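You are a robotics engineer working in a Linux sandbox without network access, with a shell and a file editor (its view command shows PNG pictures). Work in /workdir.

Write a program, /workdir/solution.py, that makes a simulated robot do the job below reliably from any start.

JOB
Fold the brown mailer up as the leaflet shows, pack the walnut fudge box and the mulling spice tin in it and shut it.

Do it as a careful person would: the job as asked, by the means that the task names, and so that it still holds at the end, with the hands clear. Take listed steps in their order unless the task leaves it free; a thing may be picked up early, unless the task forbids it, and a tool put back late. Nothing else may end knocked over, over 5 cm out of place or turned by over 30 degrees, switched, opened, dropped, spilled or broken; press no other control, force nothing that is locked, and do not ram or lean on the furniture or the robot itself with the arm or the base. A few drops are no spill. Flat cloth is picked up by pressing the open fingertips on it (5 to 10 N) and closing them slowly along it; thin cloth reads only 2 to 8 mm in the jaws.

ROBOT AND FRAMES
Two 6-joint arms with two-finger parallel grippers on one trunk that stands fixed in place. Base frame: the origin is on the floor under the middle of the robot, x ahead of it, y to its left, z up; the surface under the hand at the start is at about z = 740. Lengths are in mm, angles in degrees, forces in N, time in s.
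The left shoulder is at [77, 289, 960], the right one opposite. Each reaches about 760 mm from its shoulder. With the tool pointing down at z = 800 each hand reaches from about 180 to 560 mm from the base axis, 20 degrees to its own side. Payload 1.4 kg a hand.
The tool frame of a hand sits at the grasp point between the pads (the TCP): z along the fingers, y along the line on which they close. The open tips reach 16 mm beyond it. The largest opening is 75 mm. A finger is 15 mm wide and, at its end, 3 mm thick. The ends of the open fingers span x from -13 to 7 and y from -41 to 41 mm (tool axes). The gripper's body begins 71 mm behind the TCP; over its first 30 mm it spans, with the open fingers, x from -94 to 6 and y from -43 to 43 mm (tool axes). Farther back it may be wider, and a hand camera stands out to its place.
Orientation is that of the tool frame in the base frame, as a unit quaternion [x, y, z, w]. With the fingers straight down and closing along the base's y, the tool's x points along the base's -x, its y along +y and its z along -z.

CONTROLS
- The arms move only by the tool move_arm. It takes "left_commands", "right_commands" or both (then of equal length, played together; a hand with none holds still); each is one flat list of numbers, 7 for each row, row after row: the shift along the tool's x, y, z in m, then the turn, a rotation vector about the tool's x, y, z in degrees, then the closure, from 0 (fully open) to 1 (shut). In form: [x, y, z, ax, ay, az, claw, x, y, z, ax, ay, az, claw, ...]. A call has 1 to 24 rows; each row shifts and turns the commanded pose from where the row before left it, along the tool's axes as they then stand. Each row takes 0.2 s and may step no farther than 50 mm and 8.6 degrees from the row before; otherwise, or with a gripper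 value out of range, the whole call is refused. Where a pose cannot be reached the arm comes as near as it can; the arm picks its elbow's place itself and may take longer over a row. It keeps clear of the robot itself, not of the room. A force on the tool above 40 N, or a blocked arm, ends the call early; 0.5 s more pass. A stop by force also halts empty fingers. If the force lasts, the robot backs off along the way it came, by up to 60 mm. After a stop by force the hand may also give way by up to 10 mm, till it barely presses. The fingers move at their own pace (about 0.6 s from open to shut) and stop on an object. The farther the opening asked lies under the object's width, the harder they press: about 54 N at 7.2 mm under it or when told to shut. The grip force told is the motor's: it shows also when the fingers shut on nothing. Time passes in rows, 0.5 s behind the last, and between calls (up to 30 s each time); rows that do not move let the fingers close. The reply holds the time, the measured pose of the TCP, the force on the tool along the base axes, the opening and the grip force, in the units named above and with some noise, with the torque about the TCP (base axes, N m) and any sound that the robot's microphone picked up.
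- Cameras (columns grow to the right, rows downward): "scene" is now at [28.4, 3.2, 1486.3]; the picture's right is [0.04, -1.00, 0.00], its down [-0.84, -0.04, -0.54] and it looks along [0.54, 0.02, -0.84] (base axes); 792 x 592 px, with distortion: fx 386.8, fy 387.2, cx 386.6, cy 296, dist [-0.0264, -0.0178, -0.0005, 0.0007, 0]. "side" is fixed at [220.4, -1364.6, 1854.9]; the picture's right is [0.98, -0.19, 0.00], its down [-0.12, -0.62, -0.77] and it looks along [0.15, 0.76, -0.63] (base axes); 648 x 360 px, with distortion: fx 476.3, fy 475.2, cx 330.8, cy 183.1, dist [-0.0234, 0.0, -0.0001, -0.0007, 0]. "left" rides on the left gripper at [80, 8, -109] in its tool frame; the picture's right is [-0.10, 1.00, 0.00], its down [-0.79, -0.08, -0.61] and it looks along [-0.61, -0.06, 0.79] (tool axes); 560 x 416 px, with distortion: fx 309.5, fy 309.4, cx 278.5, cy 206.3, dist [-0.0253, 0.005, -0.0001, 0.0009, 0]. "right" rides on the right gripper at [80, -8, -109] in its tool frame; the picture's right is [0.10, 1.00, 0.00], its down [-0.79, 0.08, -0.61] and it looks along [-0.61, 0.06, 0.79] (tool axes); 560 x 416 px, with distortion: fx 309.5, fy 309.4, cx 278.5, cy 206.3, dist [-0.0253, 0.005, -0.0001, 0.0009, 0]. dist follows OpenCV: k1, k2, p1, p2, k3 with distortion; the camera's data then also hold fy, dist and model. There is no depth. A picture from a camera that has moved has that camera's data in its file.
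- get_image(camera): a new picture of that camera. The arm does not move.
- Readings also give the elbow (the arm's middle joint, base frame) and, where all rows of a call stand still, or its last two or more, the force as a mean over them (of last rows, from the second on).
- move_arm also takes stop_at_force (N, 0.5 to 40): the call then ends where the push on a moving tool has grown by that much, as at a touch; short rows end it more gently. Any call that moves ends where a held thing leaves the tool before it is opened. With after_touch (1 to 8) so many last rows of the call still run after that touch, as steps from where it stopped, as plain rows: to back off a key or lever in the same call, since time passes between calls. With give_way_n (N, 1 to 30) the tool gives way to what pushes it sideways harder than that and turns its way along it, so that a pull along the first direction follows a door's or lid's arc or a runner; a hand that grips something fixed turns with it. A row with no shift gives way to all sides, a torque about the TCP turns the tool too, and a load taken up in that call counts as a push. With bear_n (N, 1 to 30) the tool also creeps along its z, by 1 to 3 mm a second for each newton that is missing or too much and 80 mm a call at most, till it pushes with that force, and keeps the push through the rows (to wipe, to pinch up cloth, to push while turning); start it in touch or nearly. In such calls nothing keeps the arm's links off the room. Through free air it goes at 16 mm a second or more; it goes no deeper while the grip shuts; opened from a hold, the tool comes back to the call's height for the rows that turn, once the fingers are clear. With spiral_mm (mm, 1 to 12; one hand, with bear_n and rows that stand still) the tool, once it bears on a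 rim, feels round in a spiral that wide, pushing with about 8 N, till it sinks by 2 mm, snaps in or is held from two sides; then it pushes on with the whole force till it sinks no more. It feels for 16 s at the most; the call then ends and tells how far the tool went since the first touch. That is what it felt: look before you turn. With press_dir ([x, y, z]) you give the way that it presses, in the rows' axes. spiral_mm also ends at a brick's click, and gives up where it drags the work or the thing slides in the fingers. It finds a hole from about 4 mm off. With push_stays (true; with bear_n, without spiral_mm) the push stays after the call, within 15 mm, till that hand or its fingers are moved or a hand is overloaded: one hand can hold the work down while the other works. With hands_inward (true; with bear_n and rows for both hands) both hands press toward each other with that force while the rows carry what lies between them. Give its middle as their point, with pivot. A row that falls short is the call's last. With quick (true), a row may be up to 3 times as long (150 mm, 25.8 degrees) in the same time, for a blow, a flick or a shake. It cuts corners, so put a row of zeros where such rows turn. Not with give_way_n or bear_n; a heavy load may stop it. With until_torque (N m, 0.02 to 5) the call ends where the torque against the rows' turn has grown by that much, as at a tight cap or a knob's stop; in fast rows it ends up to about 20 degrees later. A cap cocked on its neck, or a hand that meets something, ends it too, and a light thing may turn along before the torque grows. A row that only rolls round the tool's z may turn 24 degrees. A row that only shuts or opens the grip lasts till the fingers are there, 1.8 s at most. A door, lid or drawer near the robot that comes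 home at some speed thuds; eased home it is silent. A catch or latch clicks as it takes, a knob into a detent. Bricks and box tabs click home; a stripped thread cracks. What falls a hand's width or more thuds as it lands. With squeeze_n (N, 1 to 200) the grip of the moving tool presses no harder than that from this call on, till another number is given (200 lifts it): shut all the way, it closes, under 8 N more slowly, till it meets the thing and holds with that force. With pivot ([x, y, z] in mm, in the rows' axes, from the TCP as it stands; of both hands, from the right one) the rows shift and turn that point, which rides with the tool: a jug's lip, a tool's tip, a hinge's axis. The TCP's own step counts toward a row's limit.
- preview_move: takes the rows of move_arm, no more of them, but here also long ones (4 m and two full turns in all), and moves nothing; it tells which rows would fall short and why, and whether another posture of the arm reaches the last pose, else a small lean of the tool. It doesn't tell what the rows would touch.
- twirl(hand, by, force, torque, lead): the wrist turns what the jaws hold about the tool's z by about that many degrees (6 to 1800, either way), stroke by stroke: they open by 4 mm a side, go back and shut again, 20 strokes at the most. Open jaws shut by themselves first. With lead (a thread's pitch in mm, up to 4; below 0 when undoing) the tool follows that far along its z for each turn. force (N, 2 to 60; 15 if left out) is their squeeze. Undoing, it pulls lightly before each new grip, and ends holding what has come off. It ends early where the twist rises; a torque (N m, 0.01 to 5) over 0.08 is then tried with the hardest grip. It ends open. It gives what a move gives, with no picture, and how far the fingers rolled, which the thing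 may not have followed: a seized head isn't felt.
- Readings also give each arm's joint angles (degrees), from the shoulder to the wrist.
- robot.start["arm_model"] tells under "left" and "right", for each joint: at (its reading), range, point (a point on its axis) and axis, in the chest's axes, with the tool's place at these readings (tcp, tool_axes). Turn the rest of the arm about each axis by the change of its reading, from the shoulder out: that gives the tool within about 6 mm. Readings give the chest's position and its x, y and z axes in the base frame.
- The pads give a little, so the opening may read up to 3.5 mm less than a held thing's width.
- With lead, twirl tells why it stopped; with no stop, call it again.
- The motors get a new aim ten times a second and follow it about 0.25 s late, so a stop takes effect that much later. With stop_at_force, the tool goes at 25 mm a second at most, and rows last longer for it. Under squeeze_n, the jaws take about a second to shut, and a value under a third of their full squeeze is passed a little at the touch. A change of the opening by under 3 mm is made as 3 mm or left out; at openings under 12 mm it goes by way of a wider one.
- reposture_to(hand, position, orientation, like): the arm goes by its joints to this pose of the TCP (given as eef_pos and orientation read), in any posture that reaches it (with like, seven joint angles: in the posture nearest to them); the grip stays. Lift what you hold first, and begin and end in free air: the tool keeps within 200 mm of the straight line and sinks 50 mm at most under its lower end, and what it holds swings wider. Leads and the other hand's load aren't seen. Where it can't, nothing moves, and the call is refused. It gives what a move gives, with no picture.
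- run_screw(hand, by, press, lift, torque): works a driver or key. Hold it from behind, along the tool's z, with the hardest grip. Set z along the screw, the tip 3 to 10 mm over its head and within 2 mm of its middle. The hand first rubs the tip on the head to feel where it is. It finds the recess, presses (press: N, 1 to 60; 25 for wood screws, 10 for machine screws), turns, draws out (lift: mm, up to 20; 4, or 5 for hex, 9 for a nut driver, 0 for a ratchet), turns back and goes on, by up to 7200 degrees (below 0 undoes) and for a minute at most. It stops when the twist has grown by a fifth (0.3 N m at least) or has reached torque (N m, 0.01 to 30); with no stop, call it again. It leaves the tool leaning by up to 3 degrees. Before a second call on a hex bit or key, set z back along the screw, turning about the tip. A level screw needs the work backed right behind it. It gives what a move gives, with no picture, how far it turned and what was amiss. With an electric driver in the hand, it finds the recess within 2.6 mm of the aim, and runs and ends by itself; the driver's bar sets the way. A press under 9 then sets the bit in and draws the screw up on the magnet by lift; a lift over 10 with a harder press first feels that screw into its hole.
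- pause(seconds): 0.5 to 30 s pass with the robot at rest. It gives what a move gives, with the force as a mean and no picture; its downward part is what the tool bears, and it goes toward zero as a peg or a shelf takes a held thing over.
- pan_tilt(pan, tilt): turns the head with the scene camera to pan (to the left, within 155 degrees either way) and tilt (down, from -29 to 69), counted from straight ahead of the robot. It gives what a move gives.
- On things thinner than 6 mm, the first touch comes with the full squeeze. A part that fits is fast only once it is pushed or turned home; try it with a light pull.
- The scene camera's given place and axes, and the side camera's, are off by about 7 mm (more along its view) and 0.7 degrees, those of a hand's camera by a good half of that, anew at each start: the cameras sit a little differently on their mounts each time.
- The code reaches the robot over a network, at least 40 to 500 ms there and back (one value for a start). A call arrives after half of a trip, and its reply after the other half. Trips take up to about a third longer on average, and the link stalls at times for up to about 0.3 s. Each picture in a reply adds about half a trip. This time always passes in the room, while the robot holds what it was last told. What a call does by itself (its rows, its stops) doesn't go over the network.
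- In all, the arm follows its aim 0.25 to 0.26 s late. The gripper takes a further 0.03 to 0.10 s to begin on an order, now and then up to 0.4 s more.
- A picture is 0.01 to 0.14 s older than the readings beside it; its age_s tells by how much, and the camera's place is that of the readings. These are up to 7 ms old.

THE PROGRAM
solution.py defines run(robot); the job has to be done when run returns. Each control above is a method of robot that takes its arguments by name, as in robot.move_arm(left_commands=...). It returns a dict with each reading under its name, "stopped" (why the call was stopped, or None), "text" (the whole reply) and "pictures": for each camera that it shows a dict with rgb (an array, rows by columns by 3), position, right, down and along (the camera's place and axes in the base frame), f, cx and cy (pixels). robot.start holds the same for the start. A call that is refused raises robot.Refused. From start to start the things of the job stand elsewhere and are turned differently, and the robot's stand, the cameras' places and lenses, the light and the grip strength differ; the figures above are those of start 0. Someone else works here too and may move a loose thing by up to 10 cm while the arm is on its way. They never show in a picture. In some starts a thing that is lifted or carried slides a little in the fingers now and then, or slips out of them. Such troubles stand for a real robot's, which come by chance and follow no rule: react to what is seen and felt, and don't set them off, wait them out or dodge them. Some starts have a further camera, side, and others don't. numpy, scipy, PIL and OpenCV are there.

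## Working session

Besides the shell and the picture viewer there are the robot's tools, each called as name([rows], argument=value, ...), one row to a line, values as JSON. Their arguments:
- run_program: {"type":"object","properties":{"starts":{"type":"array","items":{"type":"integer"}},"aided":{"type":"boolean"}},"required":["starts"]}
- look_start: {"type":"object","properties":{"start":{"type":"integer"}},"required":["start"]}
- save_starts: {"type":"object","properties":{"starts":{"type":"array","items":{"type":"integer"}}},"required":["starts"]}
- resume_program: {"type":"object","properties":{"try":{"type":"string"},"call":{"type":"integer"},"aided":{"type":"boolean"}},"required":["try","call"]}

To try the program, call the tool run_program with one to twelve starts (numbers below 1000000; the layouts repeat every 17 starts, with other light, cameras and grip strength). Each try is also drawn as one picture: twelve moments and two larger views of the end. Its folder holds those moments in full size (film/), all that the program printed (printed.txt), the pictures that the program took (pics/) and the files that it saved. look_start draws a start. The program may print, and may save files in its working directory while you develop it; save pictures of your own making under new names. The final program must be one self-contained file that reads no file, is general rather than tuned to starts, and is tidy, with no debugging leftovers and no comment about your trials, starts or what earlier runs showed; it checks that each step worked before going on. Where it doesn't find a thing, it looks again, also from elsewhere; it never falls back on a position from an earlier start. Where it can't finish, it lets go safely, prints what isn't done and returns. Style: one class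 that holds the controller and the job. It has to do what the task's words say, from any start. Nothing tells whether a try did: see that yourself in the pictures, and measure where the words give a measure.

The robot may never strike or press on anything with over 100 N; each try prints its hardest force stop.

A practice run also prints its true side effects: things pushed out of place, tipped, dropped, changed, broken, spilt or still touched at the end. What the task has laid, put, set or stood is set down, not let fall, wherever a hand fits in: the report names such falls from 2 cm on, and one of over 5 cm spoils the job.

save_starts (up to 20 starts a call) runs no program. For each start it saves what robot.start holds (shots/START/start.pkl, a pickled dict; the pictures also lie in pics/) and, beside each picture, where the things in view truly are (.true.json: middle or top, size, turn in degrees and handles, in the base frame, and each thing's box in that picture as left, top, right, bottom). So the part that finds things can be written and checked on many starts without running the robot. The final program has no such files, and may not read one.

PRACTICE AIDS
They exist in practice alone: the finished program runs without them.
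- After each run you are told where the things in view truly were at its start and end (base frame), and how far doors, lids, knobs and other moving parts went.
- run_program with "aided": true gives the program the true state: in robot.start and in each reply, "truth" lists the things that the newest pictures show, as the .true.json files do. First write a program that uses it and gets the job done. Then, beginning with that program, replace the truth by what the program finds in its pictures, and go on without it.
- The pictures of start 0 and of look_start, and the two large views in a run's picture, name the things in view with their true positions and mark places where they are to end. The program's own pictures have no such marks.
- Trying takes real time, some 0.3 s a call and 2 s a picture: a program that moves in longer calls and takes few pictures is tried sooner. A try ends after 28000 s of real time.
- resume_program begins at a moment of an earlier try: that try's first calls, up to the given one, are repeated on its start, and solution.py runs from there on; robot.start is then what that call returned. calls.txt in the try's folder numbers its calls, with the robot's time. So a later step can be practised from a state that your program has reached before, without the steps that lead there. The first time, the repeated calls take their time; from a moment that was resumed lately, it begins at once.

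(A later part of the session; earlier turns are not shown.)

```bash
cd /workdir; cat src/4_things.py src/5_fold.py
```

```text
    # ---------------------------------------------------------------- the things to pack

    def grip_for(self, hand, places, flip):
        """The tool's pose in a thing's frame that leaves the arm most room at all the thing's places."""
        grips = []
        for lean in 0, -12, -24:
            axes = rz(flip) @ ry(lean) @ DOWN
            grip = pose([0, 0, 7 + abs(lean) / 8] - axes @ (TIP + [-2, 0, 0]), axes)
            room = min(self.motors_for(hand, raised(at @ grip, lift))[1] for at in places for lift in (0, 85))
            grips.append((min(room, 15) - abs(lean) / 10, grip))
        return max(grips, key=lambda entry: entry[0])

    def pick(self, grips):
        """Take each hand's thing off the table, after a last look at it from that hand."""
        def above(hand, height, back=0):
            return raised(self.lying[hand] @ grips[hand] @ pose([back, 0, 0]), height)

        self.travel({hand: [Key(above(hand, 75, 20), OPEN), above(hand, 45, 20), above(hand, 45, 20)] for hand in grips})
        for hand in grips:
            at, clear = self.spot_thing(self.look(hand), self.cargo[hand], self.lying[hand], 45)
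            self.dbg_thing(hand, at, clear)
            if clear > .35 and apart(at, self.lying[hand]) < 45:
                self.lying[hand] = at
            elif hand not in self.doubted:
                self.doubted.add(hand)
                raise Stuck(f'the {self.cargo[hand].name} is not where it was')
            self.doubted.discard(hand)
        self.move({hand: [above(hand, 22)] * 2 for hand in grips}, 15)
        self.settle(grips)
        self.move({hand: above(hand, 0) for hand in grips}, 8)
        self.hold(grips, 4, 35, squeeze_n=10)
        self.held = {hand: above(hand, 0) for hand in grips}
        self.move({hand: above(hand, 18) for hand in grips}, 9)
        self.check_held()

    def holds(self, hand):
        return abs(self.opening(hand) - self.cargo[hand].width + 1) < 5

    def check_held(self):
        for hand in self.held:
            if not self.holds(hand):
                raise Stuck(f'the {self.cargo[hand].name} is not in the jaws')

    def set_down(self, goals):
        """Lower the held things to the given poses of the tools, and let go of them."""
        self.move({hand: [raised(goal, 6), goal] for hand, goal in goals.items()}, 6)
        self.hold(goals, 3, OPEN)
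        self.held = {}
        self.move({hand: raised(goal, 70) for hand, goal in goals.items()}, 25)

    def in_the_way(self):
        """The hands whose things lie where the hands have to work."""
        hands = []
        for hand, thing in self.cargo.items():
            self.find_thing(hand)
            corners = place(self.lying[hand], grid([-.5, .5], [-.5, .5], [0]) * [thing.length, thing.width, 0])
            hands += [hand] * int((corners[:, 1] * hand).min() < 315)
        return hands

    def clear_way(self):
        """Set the things that lie in the way farther aside."""
        self.share_things()
        blank = place(self.box, silhouette(np.array([0, 0, 1000.]), {}, 20)[1])
        grips, goals = {}, {}
        for hand in self.in_the_way():
            aside = max(385, (blank[np.abs(blank[:, 0] - 360) < 85, 1] * hand).max() + 55)
            choices = [(*self.grip_for(hand, [self.lying[hand], at], flip), at)
                       for at in (on_table(360, aside * hand, yaw) for yaw in (0, 180)) for flip in (0, 180)]
            _, grips[hand], goal = max(choices, key=lambda choice: choice[0])
            goals[hand] = goal @ grips[hand]
        if grips:
            self.pick(grips)
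            self.travel({hand: raised(goal, 18) for hand, goal in goals.items()})
            self.held = goals
            self.check_held()
            self.set_down(goals)

    def lies_square(self):
        self.survey()
        offset = twist_of(inverse(self.bench) @ self.box)
        return np.abs(offset[:2]).max() < 18 and abs(offset[5]) < 4.5

    def slide(self):
        """Slide and turn the blank square before the robot, with a fingertip in a notch of its outline on either side.

        The tips trail their command as they rub on the table, so at the end they are led on by as much."""
        if self.lies_square():
            return
        offset = twist_of(inverse(self.box) @ self.bench)
        way = [self.box @ twist(offset * share / max(1, abs(offset[5]) / 25)) for share in np.linspace(0, 1, 5)]
        goal = way[-1]

        def tool(hand, end, swing, box, gap=0., lift=0.):
            axes = ry(-8) @ rz(-swing * hand) @ DOWN
            point = [end * (63 + gap), hand * (152 + gap), lift]
            return pose(place(box, point) - axes @ TIP, axes)

        def room(hand, end, swing):
            tools = [tool(hand, end, swing, box, 12, lift) for box in way[::4] for lift in (0, 55)]
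            return min(min(self.motors_for(hand, at)[1], (place(at, HULL)[:, 0].min() - 165) / 2) for at in tools)

        def keys(*stages):
            return {hand: [Key(tool(hand, end, swings[hand, end], *stage), 0) for stage in stages] for hand, end in notches}

        swings = {notch: max((0, 30, 60, 80), key=lambda swing: min(room(*notch, swing), 12))
                  for notch in product(NAME, (1, -1))}
        pairs = [(-1, -1)] if self.folds['back', 0] > 15 else [(1, -1), (-1, 1)]
        notches = max((list(zip(NAME, ends)) for ends in pairs),
                      key=lambda pair: min(room(*notch, swings[notch]) for notch in pair))
        self.approach(keys((way[0], 12, 55), (way[0], 12, 8)))
        self.move(keys(*[(way[0], 12, 2)] * 6, *((box, -3, 2) for box in way)), 7, bear_n=2)
        self.dbg('slid')
        trails = {hand: (place(self.key[hand].pose, TIP) - place(self.where(hand), TIP)) * [1, 1, 0] for hand in NAME}
        self.move({hand: [self.key[hand]] * 2 + [pose(trail) @ self.key[hand].pose] * 3 for hand, trail in trails.items()},
                  6, bear_n=2)
        self.dbg('led')
        self.move(keys((goal, 10, 5), (goal, 12, 55)), 10)
        self.box = goal

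    # ---------------------------------------------------------------- folding

    def pinch(self, hand, end, roll, width, pin=47, ask=None, lift=-.5, force=19.5, lean=30, v=118):
        """The waypoint with one fingertip pressed down inside a wall's crease, and the other beyond that wall.

        The end is 1 for the back wall and -1 for the front wall; the hand rolls about the pressed tip."""
        tip = np.array([5, -end * (width / 2 + 1.2), 16])
        goal = self.spot(hand, [pin * end, v, CARD + lift], ry(-end * roll) @ rx(-lean) @ rz(-90) @ DOWN, tip)
        lever = goal[:3, :3] @ (tip * [1, hand, 0]) * (1 if roll > -1 else .75)
        return Key(goal, width if ask is None else ask, wrench([0, 0, force], lever))

    def lift_wall(self, wall):
        """Pinch a wall's edge off the table, take a deeper hold of it hand by hand, and roll it half way up.

        While it lies low, the jaws are never asked to shut so far that the inner fingertip could slide past the crease."""
        def keys(hands, *stages):
            return {hand: [self.pinch(hand, end, roll, width, pin + aim[hand] + on, v=116 if end > 0 else 84, **options)
                           for roll, width, on, options in stages] for hand in hands}

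        def finger(hand, way):
            return end * place(inverse(self.box) @ self.where(hand), [5, way * end * hand * self.opening(hand) / 2, 16])[0]

        def land(hands):
            self.move(keys(hands, (2, OPEN, 0, dict(free, lift=1)), (2, OPEN, 0, {})), 3)
            self.dbg('landed', hands)

        def grip(hands, roll, ask):
            self.move(keys(hands, *[(roll, OPEN, 0, {})] * 2, *[(roll, 69, -2, dict(ask=ask))] * 5), 4, squeeze_n=5)
            self.dbg('gripped', hands)

        def holders():
            return [hand for hand in NAME if self.squeeze(hand) > 1.5]

        def loosen(hands, roll):
            self.move(keys(hands, (roll, 70, 1, dict(ask=OPEN, force=8)), (roll, OPEN, 0, dict(free, lift=0)),
                           (min(roll, 8), OPEN, 0, dict(free, lift=5)), (2, OPEN, 0, dict(free, lift=5))), 8, squeeze_n=20)

        end = 1 if wall == 'back' else -1
        edge, free, aim = 118 if end > 0 else 121.5, dict(force=0), dict.fromkeys(NAME, 0.)
        shut, risen = edge - 57.5, self.folds[wall, 0] > 15
        for shift, roll in (0, -3), (0, -3), (2.5, -4), (-2.5, -2.2), (4, -3), (-4, -3), (0, -4), (0, -1.5):
            pin = edge - 69.5 + shift
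            land(NAME)
            off = {hand: finger(hand, -1) - 1.2 - pin for hand in NAME}
            if risen or max(map(abs, off.values())) < 4:
                grip(NAME, 0 if risen else roll, shut - 5 * risen)
                self.move(keys(NAME, (4, 67, 1, dict(ask=shut - 5 * risen)), (13, 65, 2, dict(ask=shut - 5 * risen))), 5)
                self.dbg('up')
                for hand in sorted(NAME, key=self.squeeze):
                    if -hand in holders():
                        loosen([hand], 13)
                        land([hand])
                        grip([hand], 0, shut - 2 - 10 * risen)
                if holders() == list(NAME):
                    risen, reach = True, np.mean([finger(hand, 1) - 59 for hand in NAME]) / (edge - 59)
                    top = np.clip(58 - np.degrees(np.arccos(min(reach, .94))), 10, 38 if end > 0 else 33)
                    self.move(keys(NAME, (top / 2, 64, 2, dict(ask=shut - 3)), (top, 61, 3, dict(ask=48, lean=38))), 6, squeeze_n=7)
                    self.dbg(f'top {top:.0f}')
                    if holders():
                        self.folds[wall, 0] = top + 15
                        return
            loosen(NAME, 6)
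            self.refit()
            aim = {hand: aim[hand] - np.clip(off[hand], -5, 5) for hand in NAME}
        raise Stuck('a wall does not come off the table')

    def raise_wall(self, wall):
        """Bend the back or front wall well past upright by its ears, so that it stays standing when let go."""
        end = 1 if wall == 'back' else -1

        def key(hand, roll, width, **options):
            return self.pinch(hand, end, roll, width, **{**dict(pin=52, lean=45, force=14), **options})

        def regrip(hand):
            loose = self.key[hand]._replace(width=OPEN, force=(0, 0, 6))
            self.move({hand: [loose, loose, key(hand, 20, 70, force=0, lift=3), key(hand, 5, 66, force=0, lift=2),
                              key(hand, 2, 62), key(hand, 1, 50), *[key(hand, 0, 42)] * 3]}, 9, squeeze_n=20)
            self.dbg('regrip')

        def release(hands):
            self.move({hand: [key(hand, min(roll, 44), 30), key(hand, min(roll, 42), 50), key(hand, 38, 66, force=0, lift=0),
                              key(hand, 38, 66, force=0, lift=7, pin=pin)] for hand in hands}, 2.5 if LEFT in hands else 6)
            self.dbg('loose')
            self.move({hand: key(hand, 38, 66, force=0, lift=20, v=190, pin=pin) for hand in hands}, 20)

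        if self.folds['front', 0] < 15 and apart(self.box, self.bench) > 45:
            self.slide()
            self.park()
            self.survey()
        if self.folds[wall, 0] < 15:
            self.approach({hand: [key(hand, 2, OPEN, force=0, lift=lift, pin=50, lean=30, v=116 if end > 0 else 84)
                                  for lift in (70, 10)] for hand in NAME})
        else:
            self.approach({hand: [key(hand, 20, OPEN, force=0, lift=lift, v=215) for lift in (80, 22)] for hand in NAME})
            self.move({hand: [key(hand, 20, OPEN, force=0, lift=lift) for lift in (16, 6)] for hand in NAME}, 12)
        if self.folds[wall, 0] < 45:
            self.lift_wall(wall)
        most, width, pin = (50, 11, 50) if end > 0 else (45, 8, 42)
        roll = next((roll for roll in range(most, 38, -2)
                     if all(self.reaches(hand, [key(hand, roll, width).pose], 5) for hand in NAME)), 38)
        for _ in range(3):
            self.refit()
            for hand in sorted(NAME, key=self.squeeze):
                regrip(hand)
            if max(map(self.opening, NAME)) < 50:
                self.move({hand: [key(hand, 8, 28), key(hand, roll, width, lift=-1.5)] for hand in NAME}, 7)
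                self.dbg(f'over {roll}')
                break
            self.move({hand: key(hand, 34, self.opening(hand), ask=42) for hand in NAME}, 7)
            self.dbg('stroke')
        if max(map(self.opening, NAME)) > 25:
            release(NAME)
            raise Stuck('the jaws have jammed on an ear')
        if end > 0:
            self.robot.pause(seconds=9)
            release(NAME)
        else:
            release([RIGHT])
            self.crease_front(RIGHT)
            release([LEFT])

    def crease_front(self, hand):
        """Press the bent front wall down as far as its ears allow, so that it stays all but upright."""
        def key(angle, gap=0., force=0.):
            point = np.array([-59, 35, CARD / 2]) + ry(angle) @ [-54, 0, 0]
            touch = self.against(hand, 'front', dict(front=angle), point, rx(-20) @ rz(-90) @ DOWN,
                                 ry(angle) @ [0, 0, -1], gap)
            return touch._replace(force=self.box[:3, :3] @ [-min(force, 8), 0, force])

        self.travel({hand: [Key(raised(self.key[hand].pose, 50), 0), raised(key(110, 5).pose, 50)]})
        self.move({hand: [key(110, 5), key(120, 1), key(130, 0, 3), key(137, 0, 8), key(143, 0, 19)]}, 8)
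        self.dbg('press')
        self.robot.pause(seconds=9)
        self.dbg('dwelt')
        pressed = self.where(hand)
        self.move({hand: [Key(pressed, force=(0, 0, 4)), pressed @ pose([0, 0, -15])]}, 4)
        self.dbg('eased')
        self.move({hand: pressed @ pose([0, 0, -95])}, 20)
        self.dbg('off')

    def wall_stands(self, wall):
        angles = [65, *range(0, 91, 10)] if wall == 'back' else [81, *range(0, 60, 10), *range(60, 100, 3)]
        self.survey([{(wall, 0): angle} for angle in angles])
        if wall == 'back':
            return self.folds[wall, 0] > 50
        self.folds[wall, 0] += 5 * (self.folds[wall, 0] > 30)
        return self.folds[wall, 0] > 76
```

```bash
cd /workdir; cat src/6_sides.py src/8_job.py
```

```text
    def clamp_key(self, hand, width=0., back=0., force=0.):
        """The waypoint with the front wall between the jaws."""
        lean, height = (52, 42) if all(map(self.stands, NAME)) else (35, 22)
        tilt = ry(min(self.folds['front', 0] + 1, 89) - 90)
        point = [-59, 45, CARD / 2] + tilt @ [0, 0, height + back]
        return Key(self.spot(hand, point, tilt @ rx(-lean) @ rz(-90) @ DOWN), width, (0, 0, force))

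    def steady(self, hand, goal=None):
        """Take the front wall in the jaws, slide the mailer by it to where the other arm works best, and hold it down."""
        self.approach({hand: [self.clamp_key(hand, 34, 110), self.clamp_key(hand, 34, 55)]})
        self.move({hand: self.clamp_key(hand, 34)}, 15)
        self.settle([hand])
        self.move({hand: [self.clamp_key(hand, 20, .3), self.clamp_key(hand, 10)]}, squeeze_n=30)
        self.hold([hand], 2, 0)
        goal = self.home if goal is None else goal
        if apart(self.box, goal) > 14:
            start, self.box = self.clamp_key(hand).pose, goal
            self.move({hand: [raised(start, 2), raised(self.clamp_key(hand).pose, 2)]}, 12)
            self.settle([hand])
        self.move({hand: self.clamp_key(hand, force=10)})
        self.refit()

    def let_go(self, hand):
        self.move({hand: self.key[hand].pose})
        self.hold([hand], 2, 35)
        clear = raised(self.key[hand].pose, 70)
        self.move({hand: [clear, pose([0, 130 * hand, 30]) @ clear]}, 25)

    def ear_key(self, hand, wall, angle, gap=0., push=0.):
        """The waypoint with the shut fingers against an ear's outside, low down and near its end."""
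        end, folds = (1 if wall == 'back' else -1), {wall: self.folds[wall, 0], wall + ' ear': angle}
        frame = panel_frames({(wall, 0): folds[wall], (wall + ' ear', LEFT): angle})[wall + ' ear', LEFT]
        low, high = place(frame, [(end * 59, 134, 0), (end * 119, 134, 0)])
        point = low + (high - low) * max(.2, (20 - low[2]) / (high - low)[2])
        swing = np.interp(angle, [0, 140], [15, 35] if end > 0 else [12, 15])
        axes = rz(swing) @ rx(-52) @ rz(30 - swing if end > 0 else np.interp(angle, [0, 90], [-15, 5])) @ DOWN
        return self.against(hand, wall + ' ear', folds, point, axes, -frame[:3, 2], gap, push * (1 + angle / 75))

    def fold_ear(self, hand, wall):
        """Sweep an ear round well past square, so that it stays in."""
        start = self.ear_key(hand, wall, 0, 10)
        outside = start._replace(pose=self.box @ pose([0, 45 * hand, 25]) @ inverse(self.box) @ start.pose)
        self.travel({hand: [outside._replace(pose=raised(outside.pose, 60)), outside]})
        self.move({hand: [start] + [self.ear_key(hand, wall, angle, push=1) for angle in range(10, 151, 10)]}, 11)
        self.dbg('ear', [hand])
        self.robot.pause(seconds=2)
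        loose = [self.ear_key(hand, wall, angle, (150 - angle) / 10) for angle in range(135, 59, -15)]
        self.move({hand: loose + [self.box @ pose([0, 50 * hand, 45]) @ inverse(self.box) @ loose[-1].pose]}, 18)
        self.dbg('loose', [hand])

    def fold_ears(self, hand):
        self.steady(-hand)
        for wall in 'back', 'front':
            if self.folds[wall + ' ear', hand] < 70:
                self.fold_ear(hand, wall)
        self.park([hand])
        self.let_go(-hand)

    def ears_in(self, side):
        ears = [(wall + ' ear', side) for wall in ('back', 'front')]
        self.survey(*([{ear: angle} for angle in (88, 0, 25, 50)] for ear in ears))
        return all(self.folds[ear] > 70 for ear in ears)

    def under_key(self, hand, angle, radius, gap=0., push=0.):
        """The waypoint with the shut fingers against the outside of the side panels, standing straight at the angle."""
        point = np.array([-10, 98.2, CARD / 2]) + rx(angle) @ [0, radius, 0]
        return self.against(hand, 'inner', dict(outer=angle), point, ry(-15) @ rx(-48) @ DOWN, rx(angle) @ [0, 0, -1],
                            gap, push)

    def fork_key(self, hand, u, v, z, lean, pitch, width, force=(0, 0, 0)):
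        """The waypoint with the inner fingertip at a point, and the other finger outside the side wall."""
        goal = self.spot(hand, [u, v, z], rx(-lean) @ ry(-pitch) @ DOWN, [3, -width / 2, 16])
        return Key(goal, width, self.box[:3, :3] @ (np.array(force) * [1, hand, 1]))

    def raise_side(self, hand):
        """Tip the mailer to get the fingers under a side's panels, and stand those upright."""
        axes, held = ry(-15) @ rx(-48) @ DOWN, self.key[-hand]
        edge = self.box @ pose([0, -227 * hand, 0])
        tilt = edge @ pose([0, 0, 1], rx(4.5 * hand)) @ inverse(edge)
        self.travel({hand: [Key(self.spot(hand, [-10, 250, 80], axes), 0), self.spot(hand, [-10, 245, 20], axes)]})
        self.move({-hand: [held.pose, tilt @ held.pose], hand: self.spot(hand, [-10, 240, 11], axes)}, 5)
        self.settle([hand])
        self.dbg('tilt')
        self.move({hand: self.spot(hand, [-10, 210, 9], axes)}, 10)
        self.move({-hand: [held.pose, held]}, 5)
        self.dbg('under')
        stages = (20, 108), (35, 108), (50, 104), (65, 95), (80, 88), (88, 85)
        self.move({hand: [self.under_key(hand, angle, radius, push=1.5) for angle, radius in stages]}, 12)
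        self.dbg('side', [hand])

    def bend_side(self, hand):
        """Bend the inner wall over with one finger, while the other keeps the outer wall upright.

        A side that has been bent before and has sprung open is caught between the open fingers instead."""
        stages = [(0, 58, 84, 45, 32, 59), (0, 55, 71, 38, 35, 57), (0, 56, 60, 32, 35, 53)]
        if self.folds['top', hand] + self.folds['inner', hand] < 50:
            self.raise_side(hand)
            stages = [(-5, 88, 97, 48, 20, 25), (0, 68.5, 98, 48, 28, 47), *stages]
        else:
            self.travel({hand: [self.fork_key(hand, 0, 175, z, 55, 25, OPEN) for z in (160, 95)]})
            self.move({hand: [self.fork_key(hand, 0, v, z, 55, 25, OPEN) for v, z in ((140, 73), (107, 73), (90, 92))]}, 10)
            stages = [(0, 63, 95, 50, 28, 72), *stages]
        self.move({hand: [self.fork_key(hand, *stage) for stage in stages]}, 7, squeeze_n=200)
        self.dbg('bent', [hand])

    def straddle_key(self, hand, z, width, force=0):
        """The waypoint with a side wall between the jaws, and the gripper's body over its top."""
        return Key(self.spot(hand, [25, 94.5, z], ry(-48) @ DOWN), width, (0, 0, force))

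    def catch_side(self, hand):
        """Take a side wall that stands without being locked between the jaws, before it can spring open."""
        self.approach({hand: [self.straddle_key(hand, z, 50) for z in (130, 100)]})
        self.move({hand: [self.straddle_key(hand, 36, 50), self.straddle_key(hand, 30, 20)]}, 10, squeeze_n=200)
        self.dbg('caught', [hand])

    def lock_side(self, hand):
        """Roll the inner wall down, squeeze its tabs to their slots, and press them home with the gripper's body.

        The finger rises as it pushes, so that the tabs ride over the floor instead of jamming on it."""
        straddle = partial(self.straddle_key, hand)
        if not self.stands(hand):
            self.move({hand: [self.fork_key(hand, 5, 58, 48, 25, 38, 46), self.fork_key(hand, 15, 63, 28, 9, 44, 39)]}, 6)
        for rise in 3, 6, 6, 9:
            self.move({hand: [self.fork_key(hand, 17, 65, 24, 6, 45, 37), self.fork_key(hand, 20, 70, 18, 2, 46, 32)]},
                      6, squeeze_n=200)
            self.dbg('low', [hand])
            self.move({hand: [self.fork_key(hand, 21, 73, 20 + rise, 2, 46, 29), self.fork_key(hand, 22, 80, 23 + rise, 3, 47, 22),
                              straddle(27 + rise, 17)]}, 3)
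            self.dbg('risen', [hand])
            self.hold([hand], 5, 0)
            self.dbg('shut', [hand])
            if self.opening(hand) < 13:
                self.hold([hand], 2, 0, squeeze_n=7)
            if self.opening(hand) < 13 and self.squeeze(hand) < 20:
                for z, force in (18, 6), (15.5, 11), (14, 15), (12, 18):
                    self.move({hand: straddle(z, 0, force)}, 2)
                    self.dbg('pressed', [hand])
                    if self.felt(hand)[2] > (20 if 'click' in self.heard else 28):
                        break
                self.move({hand: straddle(17, 16)}, 3, squeeze_n=200)
            if 'click' in self.heard:
                self.move({hand: [straddle(20, 40), straddle(24, 44)]}, 4, squeeze_n=200)
                self.move({hand: straddle(100, 44)}, 20)
                self.dbg('off', [hand])
                return
        raise Stuck('the tabs do not click home')

    def seat_tops(self):
        """Press the tops of the side walls flat, after locking anew any that has sprung open."""
        def keys(*stages):
            return {hand: [Key(self.spot(hand, [-15, 92.5, z], rx(-15) @ ry(-28) @ DOWN), 0, (0, 0, force))
                           for z, force in stages] for hand in NAME}

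        for hand in set(NAME) - self.clicked:
            self.attempt(f'lock the {NAME[hand]} side wall', partial(self.fold_side, hand), partial(self.side_locked, hand))
        self.approach(keys((130, 0), (80, 0)))
        self.move(keys((73, 0)))
        self.settle(NAME)
        self.move(keys((68, 0), (65, 14)), 3)
        self.dbg('seated')
        self.move(keys((70, 0), (120, 0)), 12)

    def ear_clamp(self, hand, wall, width=0., back=0., force=0.):
        """The waypoint with a back ear between the jaws, with the back wall at the given angle."""
        axes = ry(48 - min(wall, 90)) @ DOWN
        point = np.array([59, 95, CARD / 2]) + ry(-wall) @ [20, 0, 34] - axes[:, 2] * back
        return Key(self.spot(hand, point, axes, TIP + [2, 0, 0]), width, (0, 0, force))

    def prop_back(self, hand):
        """Take a back ear in the jaws, and hold the back wall upright by it."""
        wall = self.folds['back', 0]
        self.travel({hand: [self.ear_clamp(hand, wall, 35, 90), self.ear_clamp(hand, wall, 35, 50)]})
        self.move({hand: self.ear_clamp(hand, wall, 35)}, 15)
        self.settle([hand])
        self.hold([hand], 3, 0)
        self.dbg('clamped', [hand])
        self.move({hand: [self.ear_clamp(hand, angle, force=force)
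                          for angle, force in zip(np.linspace(wall, 95, 5)[1:], (4, 7, 9, 10))]}, 3)
        self.dbg('propped', [hand])
        self.move({hand: self.ear_clamp(hand, 85, force=3)}, 2)
        self.dbg('eased', [hand])

    def unprop(self, hand):
        self.move({hand: self.ear_clamp(hand, 90)})
        self.hold([hand], 2, 30)
        self.move({hand: raised(self.key[hand].pose, 80)}, 20)

    def fold_side(self, hand):
        """Stand a side wall up and lock it; till one is locked, the other hand has to keep the back wall upright."""
        self.heard = ''
        if self.stands(hand):
            self.catch_side(hand)
            self.steady(-hand, self.box)
        else:
            self.steady(-hand)
            self.bend_side(hand)
        if -hand not in self.clicked:
            self.let_go(-hand)
            self.prop_back(-hand)
            self.lock_side(hand)
            self.unprop(-hand)
        else:
            self.lock_side(hand)
            self.let_go(-hand)

    def stands(self, side):
        return self.folds['outer', side] > 80

    def side_locked(self, side):
        """Whether a side wall stands, and its tabs have been heard to click home."""
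        loose = {} if self.stands(-side) else {('front', 0): 85, ('back', 0): 68}
        self.survey([{**side_folds(side, 90, 90, 90), ('front', 0): 89, ('back', 0): 89}]
                    + [{**side_folds(side, *angles), **loose} for angles in SPRUNG])
        if not self.stands(side):
            self.clicked.discard(side)
        elif 'click' in self.heard:
            self.clicked.add(side)
        self.heard = ''
        return side in self.clicked

    # ---------------------------------------------------------------- the job

    def withdraw(self):
        """Put down what the hands carry, let go of the card, and draw the hands clear."""
        def draw_back(hand):
            self.rebase(hand)
            start = self.key[hand].pose
            if start[2, 3] < TABLE + 210:
                self.hold([hand], 3, min(OPEN, self.opening(hand) + 20))
                self.move({hand: raised(start @ pose([0, 0, -45]), 10)}, 12)
                self.move({hand: raised(self.key[hand].pose, 50)}, 20)

        def put_back(hand, goal):
            start = self.key[hand].pose
            self.travel({hand: [raised(start, max(0, TABLE + 110 - start[2, 3])), raised(goal, 40)]})
            self.set_down({hand: goal})

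        moves = [partial(put_back, hand, goal) for hand, goal in self.held.items() if self.holds(hand)]
        for move in moves + [partial(draw_back, hand) for hand in NAME] + [partial(self.park, [hand]) for hand in NAME]:
            with suppress(Stuck):
                move()
        self.held = {}

    def steps(self):
        """The job's steps, each with what does it and what tells that it is done."""
        def step(name, action, check, *arguments):
            return name, partial(action, *arguments), partial(check, *arguments)

        return [
            *(step(f'measure the {NAME[hand]} arm', self.calibrate, self.calibrated, hand) for hand in NAME),
            step('clear the way', self.clear_way, lambda: not self.in_the_way()),
            step('lay the blank square', self.slide, self.lies_square),
            *(step(f'raise the {wall} wall', self.raise_wall, self.wall_stands, wall) for wall in ('back', 'front')),
            *(step(f'fold the {NAME[hand]} ears in', self.fold_ears, self.ears_in, hand) for hand in NAME),
            *(step(f'lock the {NAME[hand]} side wall', self.fold_side, self.side_locked, hand) for hand in (RIGHT, LEFT)),
            step('press the side walls home', self.seat_tops, lambda: all(map(self.side_locked, NAME))),
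            *(step(f'pack the {thing.name}', self.pack, self.packed, thing) for thing in (FUDGE, TIN)),
            step('fold the tuck flap', self.fold_tuck, self.tuck_bent),
            *(step(f'fold the {NAME[hand]} wing', self.fold_wing, self.wing_in, hand) for hand in NAME),
            step('shut the lid', self.shut, self.is_shut)]

    def attempt(self, name, action, check):
        """Do a step, and do it again till it is seen to be done."""
        for _ in range(TRIES):
            try:
                action()
                self.park()
            except Stuck as reason:
                print(f'{name}: {reason}')
                self.withdraw()
            if check():
                return
        raise Stuck(f'it did not work in {TRIES} tries')

    def run(self):
        steps = self.steps()
        try:
            self.park()
            self.find_blank()
            while steps:
                self.attempt(*steps[0])
                steps.pop(0)
            print('The mailer is folded, packed and shut.')
        except Stuck as reason:
            self.withdraw()
            print(f"Stopped, because {reason}. Not done: {', '.join(step[0] for step in steps)}.")
```

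```bash
cd /workdir; cat src/7_lid.py; cat dev/final.py; cat dev/ed.py
```

```text
    # ---------------------------------------------------------------- packing and shutting

    def top_key(self, hand, lift=0., down=0., forward=0.):
        """The waypoint with one fingertip on a side wall's top, and the other just outside that wall."""
        return self.fork_key(hand, -10, 94.5, 66 + lift, 36, 8, 9, (-forward, 0, down))

    def hold_top(self, hand):
        self.approach({hand: [pose([0, 60 * hand, 0]) @ self.top_key(hand, 60).pose, self.top_key(hand, 12)]})
        self.settle([hand])
        self.move({hand: [self.top_key(hand, 1), self.top_key(hand, -.5, 22)]}, 4)
        self.dbg('top', [hand])

    def leave_top(self, hand):
        self.move({hand: self.top_key(hand, 4)}, 5)
        self.move({hand: pose([0, 70 * hand, 0]) @ self.top_key(hand, 50).pose}, 25)

    @staticmethod
    def shelf(thing):
        """The height at which a thing lies in the mailer: the fudge box on the floor, and the tin on top of it."""
        return CARD + (FUDGE.height if thing is TIN else 0)

    def hand_for(self, thing):
        return LEFT if self.cargo[LEFT] is thing else RIGHT

    def pack(self, thing):
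        """Set a thing down in the middle of the mailer.

        Its front edge comes down first, because the wrist has to lean away from the upright lid."""
        hand = self.hand_for(thing)
        self.stowed.pop(thing, None)
        self.find_thing(hand)
        half, height = thing.width / 2, self.shelf(thing)
        tilted = self.box @ pose([12 - half, 0, height], ry(-15)) @ pose([half, 0, 0])
        _, grip, goal = max(((*self.grip_for(hand, [self.lying[hand], at], flip), at) for at, flip in
                             ((tilted @ pose([0, 0, 0], rz(flip - 90 * hand)), flip) for flip in (0, 180))),
                            key=lambda entry: entry[0])
        self.pick({hand: grip})

        def key(back, aside, lift):
            return self.box @ pose([-back, aside * hand, lift]) @ inverse(self.box) @ goal @ grip

        self.approach({hand: [raised(self.key[hand].pose, 15), key(35, 230, 45 - height)]})
        self.check_held()
        self.stowed[thing] = 'on its way'
        self.travel({hand: [key(33, 175, 88 - height), key(25, 0, 85 - height)]})
        self.check_held()
        self.move({hand: [key(9, 0, 35), key(2, 0, 10)]}, 12)
        self.settle([hand])
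        self.move({hand: key(0, 0, -1)}, 4)
        self.dbg('set', [hand])
        self.check_held()
        self.stowed[thing] = 'set down'
        self.hold([hand], 3, thing.width + 7)
        self.held = {}
        self.move({hand: [key(5, 0, 20), key(20, 0, 80 - height), key(35, 150, 110 - height)]}, 18)

    def packed(self, thing):
        """Whether a thing shows in the mailer and, if it has slipped from the jaws on its way there, nowhere else."""
        self.survey()
        if thing not in self.stowed:
            return False
        if self.stowed[thing] == 'on its way':
            with suppress(Stuck):
                self.find_thing(self.hand_for(thing))
                return False
        inside = raised(self.box, self.shelf(thing))
        self.dbg_thing(self.hand_for(thing), *self.spot_thing(self.look(), thing, inside, 45))
        return any(self.spot_thing(picture, thing, inside, 45)[1] > .3 for picture in self.views(inside[:3, 3]))

    def wing_key(self, hand, angle, gap=0., push=0.):
        """The waypoint with the shut fingers against a wing's outside, low down and near its end.

        The lid gives way to the push: forward at first, and backward at the end."""
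        lid = self.folds['lid', 0]
        folds = dict(back=90, lid=np.interp(angle, [0, 25, 55, 95, 160], [lid, lid + 7, lid + 7, lid / 2, -7]), wing=angle)
        frame = panel_frames({('back', 0): 90, ('lid', 0): folds['lid'], ('wing', LEFT): angle})['wing', LEFT]
        axes = rz(np.interp(angle, [0, 160], [0, 45])) @ rx(-60) @ rz(-5) @ DOWN
        return self.against(hand, 'wing', folds, place(frame, [163, 126, 0]), axes, -frame[:3, 2], gap,
                            push * (1 + angle / 100))

    def fold_wing(self, hand):
        """Sweep a wing round almost to the lid, so that it stays a little more than square to it."""
        self.steady(-hand)
        start = self.wing_key(hand, -12, 11)
        outside = start._replace(pose=self.box @ pose([0, 40 * hand, 10]) @ inverse(self.box) @ start.pose)
        self.travel({hand: [outside._replace(pose=pose([-70, 40 * hand, 0]) @ outside.pose), outside]})
        self.move({hand: [start] + [self.wing_key(hand, angle, push=2.1) for angle in range(10, 161, 10)]}, 11)
        self.dbg(f'wing {self.trail(hand):.0f}', [hand])
        if self.trail(hand) > 16:
            raise Stuck('the fingers have jammed on the wing')
        self.robot.pause(seconds=7)
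        loose = [self.wing_key(hand, angle, (160 - angle) / 10) for angle in range(145, 69, -15)]
        self.move({hand: loose + [self.box @ pose([0, 60 * hand, 20]) @ inverse(self.box) @ loose[-1].pose]}, 15)
        self.dbg('loose', [hand])
        self.park([hand])
        self.let_go(-hand)

    def wing_in(self, side):
        self.survey([{('wing', side): angle} for angle in (96, -10, 20, 45, 65)], self.lid_scan())
        return self.folds['wing', side] > 75

    @staticmethod
    def lid_scan():
        return [{('lid', 0): angle} for angle in (0, -6, 6, 12, 18, 24, 30)]

    def tuck_clamp(self, roll, lid, width, back=0.):
        """The waypoint with the left hand level, and the end of the tuck flap between its jaws."""
        frame = panel_frames({('back', 0): 90, ('lid', 0): lid, ('tuck', 0): roll - lid})['tuck', 0]
        axes = ry(-roll) @ rx(-90) @ rz(-90) @ DOWN
        return Key(self.spot(LEFT, place(frame, [266 + back, 61 + back / 4, CARD / 2]), axes), width)

    def fold_tuck(self):
        """Roll the tuck flap well past square in the jaws; what the wrist's range lacks, the lid makes up by leaning back."""
        self.steady(RIGHT, self.home @ pose([40, -75, 0]))
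        lid = self.folds['lid', 0]
        roll = lid + self.folds['tuck', 0]
        most = next((angle for angle in range(110, 96, -2) if self.reaches(LEFT, [self.tuck_clamp(angle, -10, 0).pose], 3)), 96)
        self.travel({LEFT: [self.tuck_clamp(roll, lid, 44, back) for back in (110, 70)]})
        self.move({LEFT: self.tuck_clamp(roll, lid, 44, 42)}, 15)
        self.settle([LEFT])
        self.move({LEFT: self.tuck_clamp(roll, lid, 44)}, 10)
        self.dbg('round', [LEFT])
        self.hold([LEFT], 4, 0, squeeze_n=25)
        self.dbg('clamped', [LEFT])
        self.move({LEFT: [self.tuck_clamp(*stage, 0) for stage in np.linspace((roll, lid), (most, most - 117), 10)]}, 8)
        self.dbg(f'rolled {most}')
        self.robot.pause(seconds=8)
        self.move({LEFT: self.tuck_clamp(85, -4, 0)}, 8)
        self.move({LEFT: [self.tuck_clamp(78, -3, 20), *[self.tuck_clamp(68, -2, 40)] * 2]}, 5, squeeze_n=200)
        self.dbg('loose', [LEFT])
        self.move({LEFT: self.tuck_clamp(68, -2, 40, 60)}, 18)
        self.park([LEFT])
        self.let_go(RIGHT)

    def tuck_bent(self):
        self.survey([{('tuck', 0): angle} for angle in (66, 0, 20, 40)], self.lid_scan())
        return self.folds['tuck', 0] > 55

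    def ridge_key(self, hand, lid, tuck, tilt, push=0., press=0., radius=32, gap=0., slack=OPEN):
        """The waypoint with the front finger on the tuck flap, and the rear one on the lid or short of it by the slack."""
        frames = panel_frames({('back', 0): 90, ('lid', 0): lid, ('tuck', 0): tuck})
        front, inward = place(frames['tuck', 0], [236 + radius, -30, -gap]), frames['lid', 0][:3, 2]
        span = (place(frames['lid', 0], [200, 0, 0]) - front) @ inward / (ry(-tilt)[:, 0] @ inward)
        width = min(abs(span) + (-1 if press else slack), OPEN)
        axes = ry(-tilt) @ rx(-np.interp(lid, [0, 45], [35, 27])) @ rz(-90) @ DOWN
        goal = self.spot(hand, front, axes, [5, -width / 2, 16])
        return Key(goal, width, self.box[:3, :3] @ (-push * frames['tuck', 0][:3, 2] - press * inward))

    def lid_key(self, hand, lid, radius, tilt, force=0., gap=0.):
        """The waypoint with the rear one of the open fingers on the lid."""
        rear = place(panel_frames({('back', 0): 90, ('lid', 0): lid})['lid', 0], [122 + radius, -25, -gap])
        goal = self.spot(hand, rear, ry(-tilt) @ rx(-27) @ rz(-90) @ DOWN, [5, 25, 16])
        return Key(goal, 50, (0, 0, force))

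    def tuck_in(self, hand):
        """Bend the tuck flap toward the lid, take their ridge between the fingers, and steer it in behind the front wall."""
        def give_up(reason):
            self.rebase(hand)
            self.hold([hand], 4, OPEN)
            raise Stuck(reason)

        def go(*stages, pull, step, **options):
            way = [self.ridge_key(hand, max(lid, ajar - tuck / 12), tuck, *rest, **options) for lid, tuck, *rest in stages]
            self.move({hand: way, -hand: holding._replace(force=self.box[:3, :3] @ [-pull, 0, 22])}, step)
            self.dbg(f'{stages[-1][0]}/{stages[-1][1]} {self.trail(hand):.0f}')
            if self.squeeze(hand) > 25:
                give_up('the fingers have slipped off the tuck flap')
            if self.trail(hand) > 24:
                self.folds.update({('wing', side): 70 for side in NAME})
                give_up('the wings do not go in')
            self.box = pose((place(self.where(-hand), TIP) - anchor) * [1, 0, 0]) @ box

        holding, box, anchor = self.key[-hand], self.box, place(self.where(-hand), TIP)
        ajar = min(self.folds['lid', 0], 55)
        start = self.ridge_key(hand, ajar, 66, 14, gap=12)
        self.travel({hand: [start._replace(pose=raised(start.pose, 35))]})
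        self.move({hand: start}, 11, squeeze_n=200)
        self.settle([hand])
        go((0, 67, 12), (9, 78, 8, 1.2), (18, 92, 6, 2.2), (25, 106, 6, 3), pull=1, step=8)
        go((29, 111, 6, 3.3), pull=2, step=4, slack=4)
        go((38, 113, 11, 3.3, 1.5), (48, 113, 16, 3.5, 2), pull=2, step=5)
        go((56, 114, 18, 3.7, 2.5), (63, 114, 20, 4, 3), pull=2, step=4)
        go((68, 112, 22, 3.8, 3.8), pull=2, step=4)
        go((73, 108, 19, 3, 5, 26), (77, 102, 15, 2, 6, 18), pull=1, step=3)

    def shut(self):
        """Tuck the flap in unless it is in already, and press the lid down till its crease has set."""
        for hand in NAME:
            if self.folds['wing', hand] < 75:
                self.attempt(f'fold the {NAME[hand]} wing', partial(self.fold_wing, hand), partial(self.wing_in, hand))
        lid = self.folds['lid', 0]
        self.hold_top(RIGHT)
        if lid < 68:
            self.tuck_in(LEFT)
            self.move({LEFT: [self.lid_key(LEFT, 79, 73, 6, 6), self.lid_key(LEFT, 83, 88, 2, 6)]}, 5)
        else:
            self.travel({LEFT: [self.lid_key(LEFT, lid, 92, 2, 0, gap) for gap in (70, 15)]})
        self.dbg('83')
        self.move({LEFT: [self.lid_key(LEFT, 86, 100, 0, 7), self.lid_key(LEFT, 90, 102, 0, 12, -1)]}, 5)
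        self.dbg('shut')
        if self.trail(LEFT) > 20:
            raise Stuck('the lid does not go down')
        self.leave_top(RIGHT)
        self.robot.pause(seconds=10)
        self.move({LEFT: [self.lid_key(LEFT, 90, 102, 0, 0, gap) for gap in (2, 12)]}, 4)
        self.dbg('off', [LEFT])
        self.move({LEFT: self.lid_key(LEFT, 90, 102, 0, 0, 70)}, 20)

    def is_shut(self):
        """Seen from the head, a half open lid hides within the mailer's outline; so look from the side too."""
        lids = [{('lid', 0): 90, ('tuck', 0): 90}] + [{('lid', 0): lid, ('tuck', 0): 66} for lid in range(0, 61, 10)]
        lids += [{('lid', 0): lid, ('tuck', 0): 178 - lid} for lid in (72, 78, 84)]
        self.survey(lids)
        self.folds.update(self.best_folds(self.peek(LEFT, place(self.box, [0, 0, 80]), (40, 25)), lids))
        self.dbg_note(f"lid {self.folds['lid', 0]} {((self.dbg_costs - self.dbg_costs[0]) / 1000).round(1)[[1, -3, -2, -1]]}")
        return self.folds['lid', 0] > 85
"""build the final solution.py from src/, and report leftovers"""
import glob,re,ast,os
os.chdir('/workdir')
s=''.join(open(f).read().rstrip('\n')+'\n'+('' if f.endswith('0_head.py') else '') for f in sorted(glob.glob('src/[0-8]*.py')))
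s=''.join(l for l in s.splitlines(True) if not re.match(r'\s*self\.(dbg|show)',l))
s=re.sub(r'(?<!\n)\n(    # -----)',r'\n\n\1',s)
s=re.sub(r'(?<!\n)\n(    (?:def |@static))',lambda m:'\n\n'+m[1],s).replace('@staticmethod\n\n','@staticmethod\n')
s+='\n\ndef run(robot):\n    MailerJob(robot).run()\n'
open('solution.py','w').write(s)
t=ast.parse(s)
assert 'dbg' not in s
for i,l in enumerate(s.split('\n'),1):
    if len(l)>120: print('long',i,len(l),l.strip()[:60])
words=re.findall(r'\w+',s)
for n in ast.walk(t):
    if isinstance(n,ast.FunctionDef):
        if words.count(n.name)<2 and n.name!='__init__': print('unused def',n.name)
        loads={x.id for x in ast.walk(n) if isinstance(x,ast.Name) and isinstance(x.ctx,ast.Load)}
        for x in ast.walk(n):
            name=x.id if isinstance(x,ast.Name) else x.arg if isinstance(x,ast.arg) else None
            if name and name not in loads and name not in('_','self'): print('unused var',n.name,name)
    if isinstance(n,ast.alias) and words.count((n.asname or n.name).split('.')[0])<2: print('unused import',n.name)
    if isinstance(n,ast.Attribute) and isinstance(n.ctx,ast.Store) and words.count(n.attr)<2: print('unused attr',n.attr)
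for n in t.body:
    if isinstance(n,ast.Assign):
        for x in ast.walk(n.targets[0]):
            if isinstance(x,ast.Name) and words.count(x.id)<2: print('unused const',x.id)
print(len(s.split('\n')),'lines')
"""helpers for edits: sub(path, old, new, ...), cut(path, from, to, new), add(path, text); failures are reported, not fatal"""
import os; os.chdir('/workdir')
def P(p): return p if '/' in p else [f'src/{f}' for f in os.listdir('src') if f.startswith(p)][0]
def sub(path, *pairs):
    path=P(path); s=open(path).read()
    for a,b in zip(pairs[::2],pairs[1::2]):
        if s.count(a)!=1: print('!! NO MATCH',s.count(a),path,repr(a[:90])); continue
        s=s.replace(a,b)
    open(path,'w').write(s)
def cut(path,a,b,new):
    path=P(path); s=open(path).read()
    try: i=s.index(a); k=s.index(b,i+1) if b else len(s)
    except ValueError: print('!! NO CUT',path,repr(a[:60]),b); return
    open(path,'w').write(s[:i]+new+s[k:])
def add(path,text): open(P(path),'a').write(text)
```

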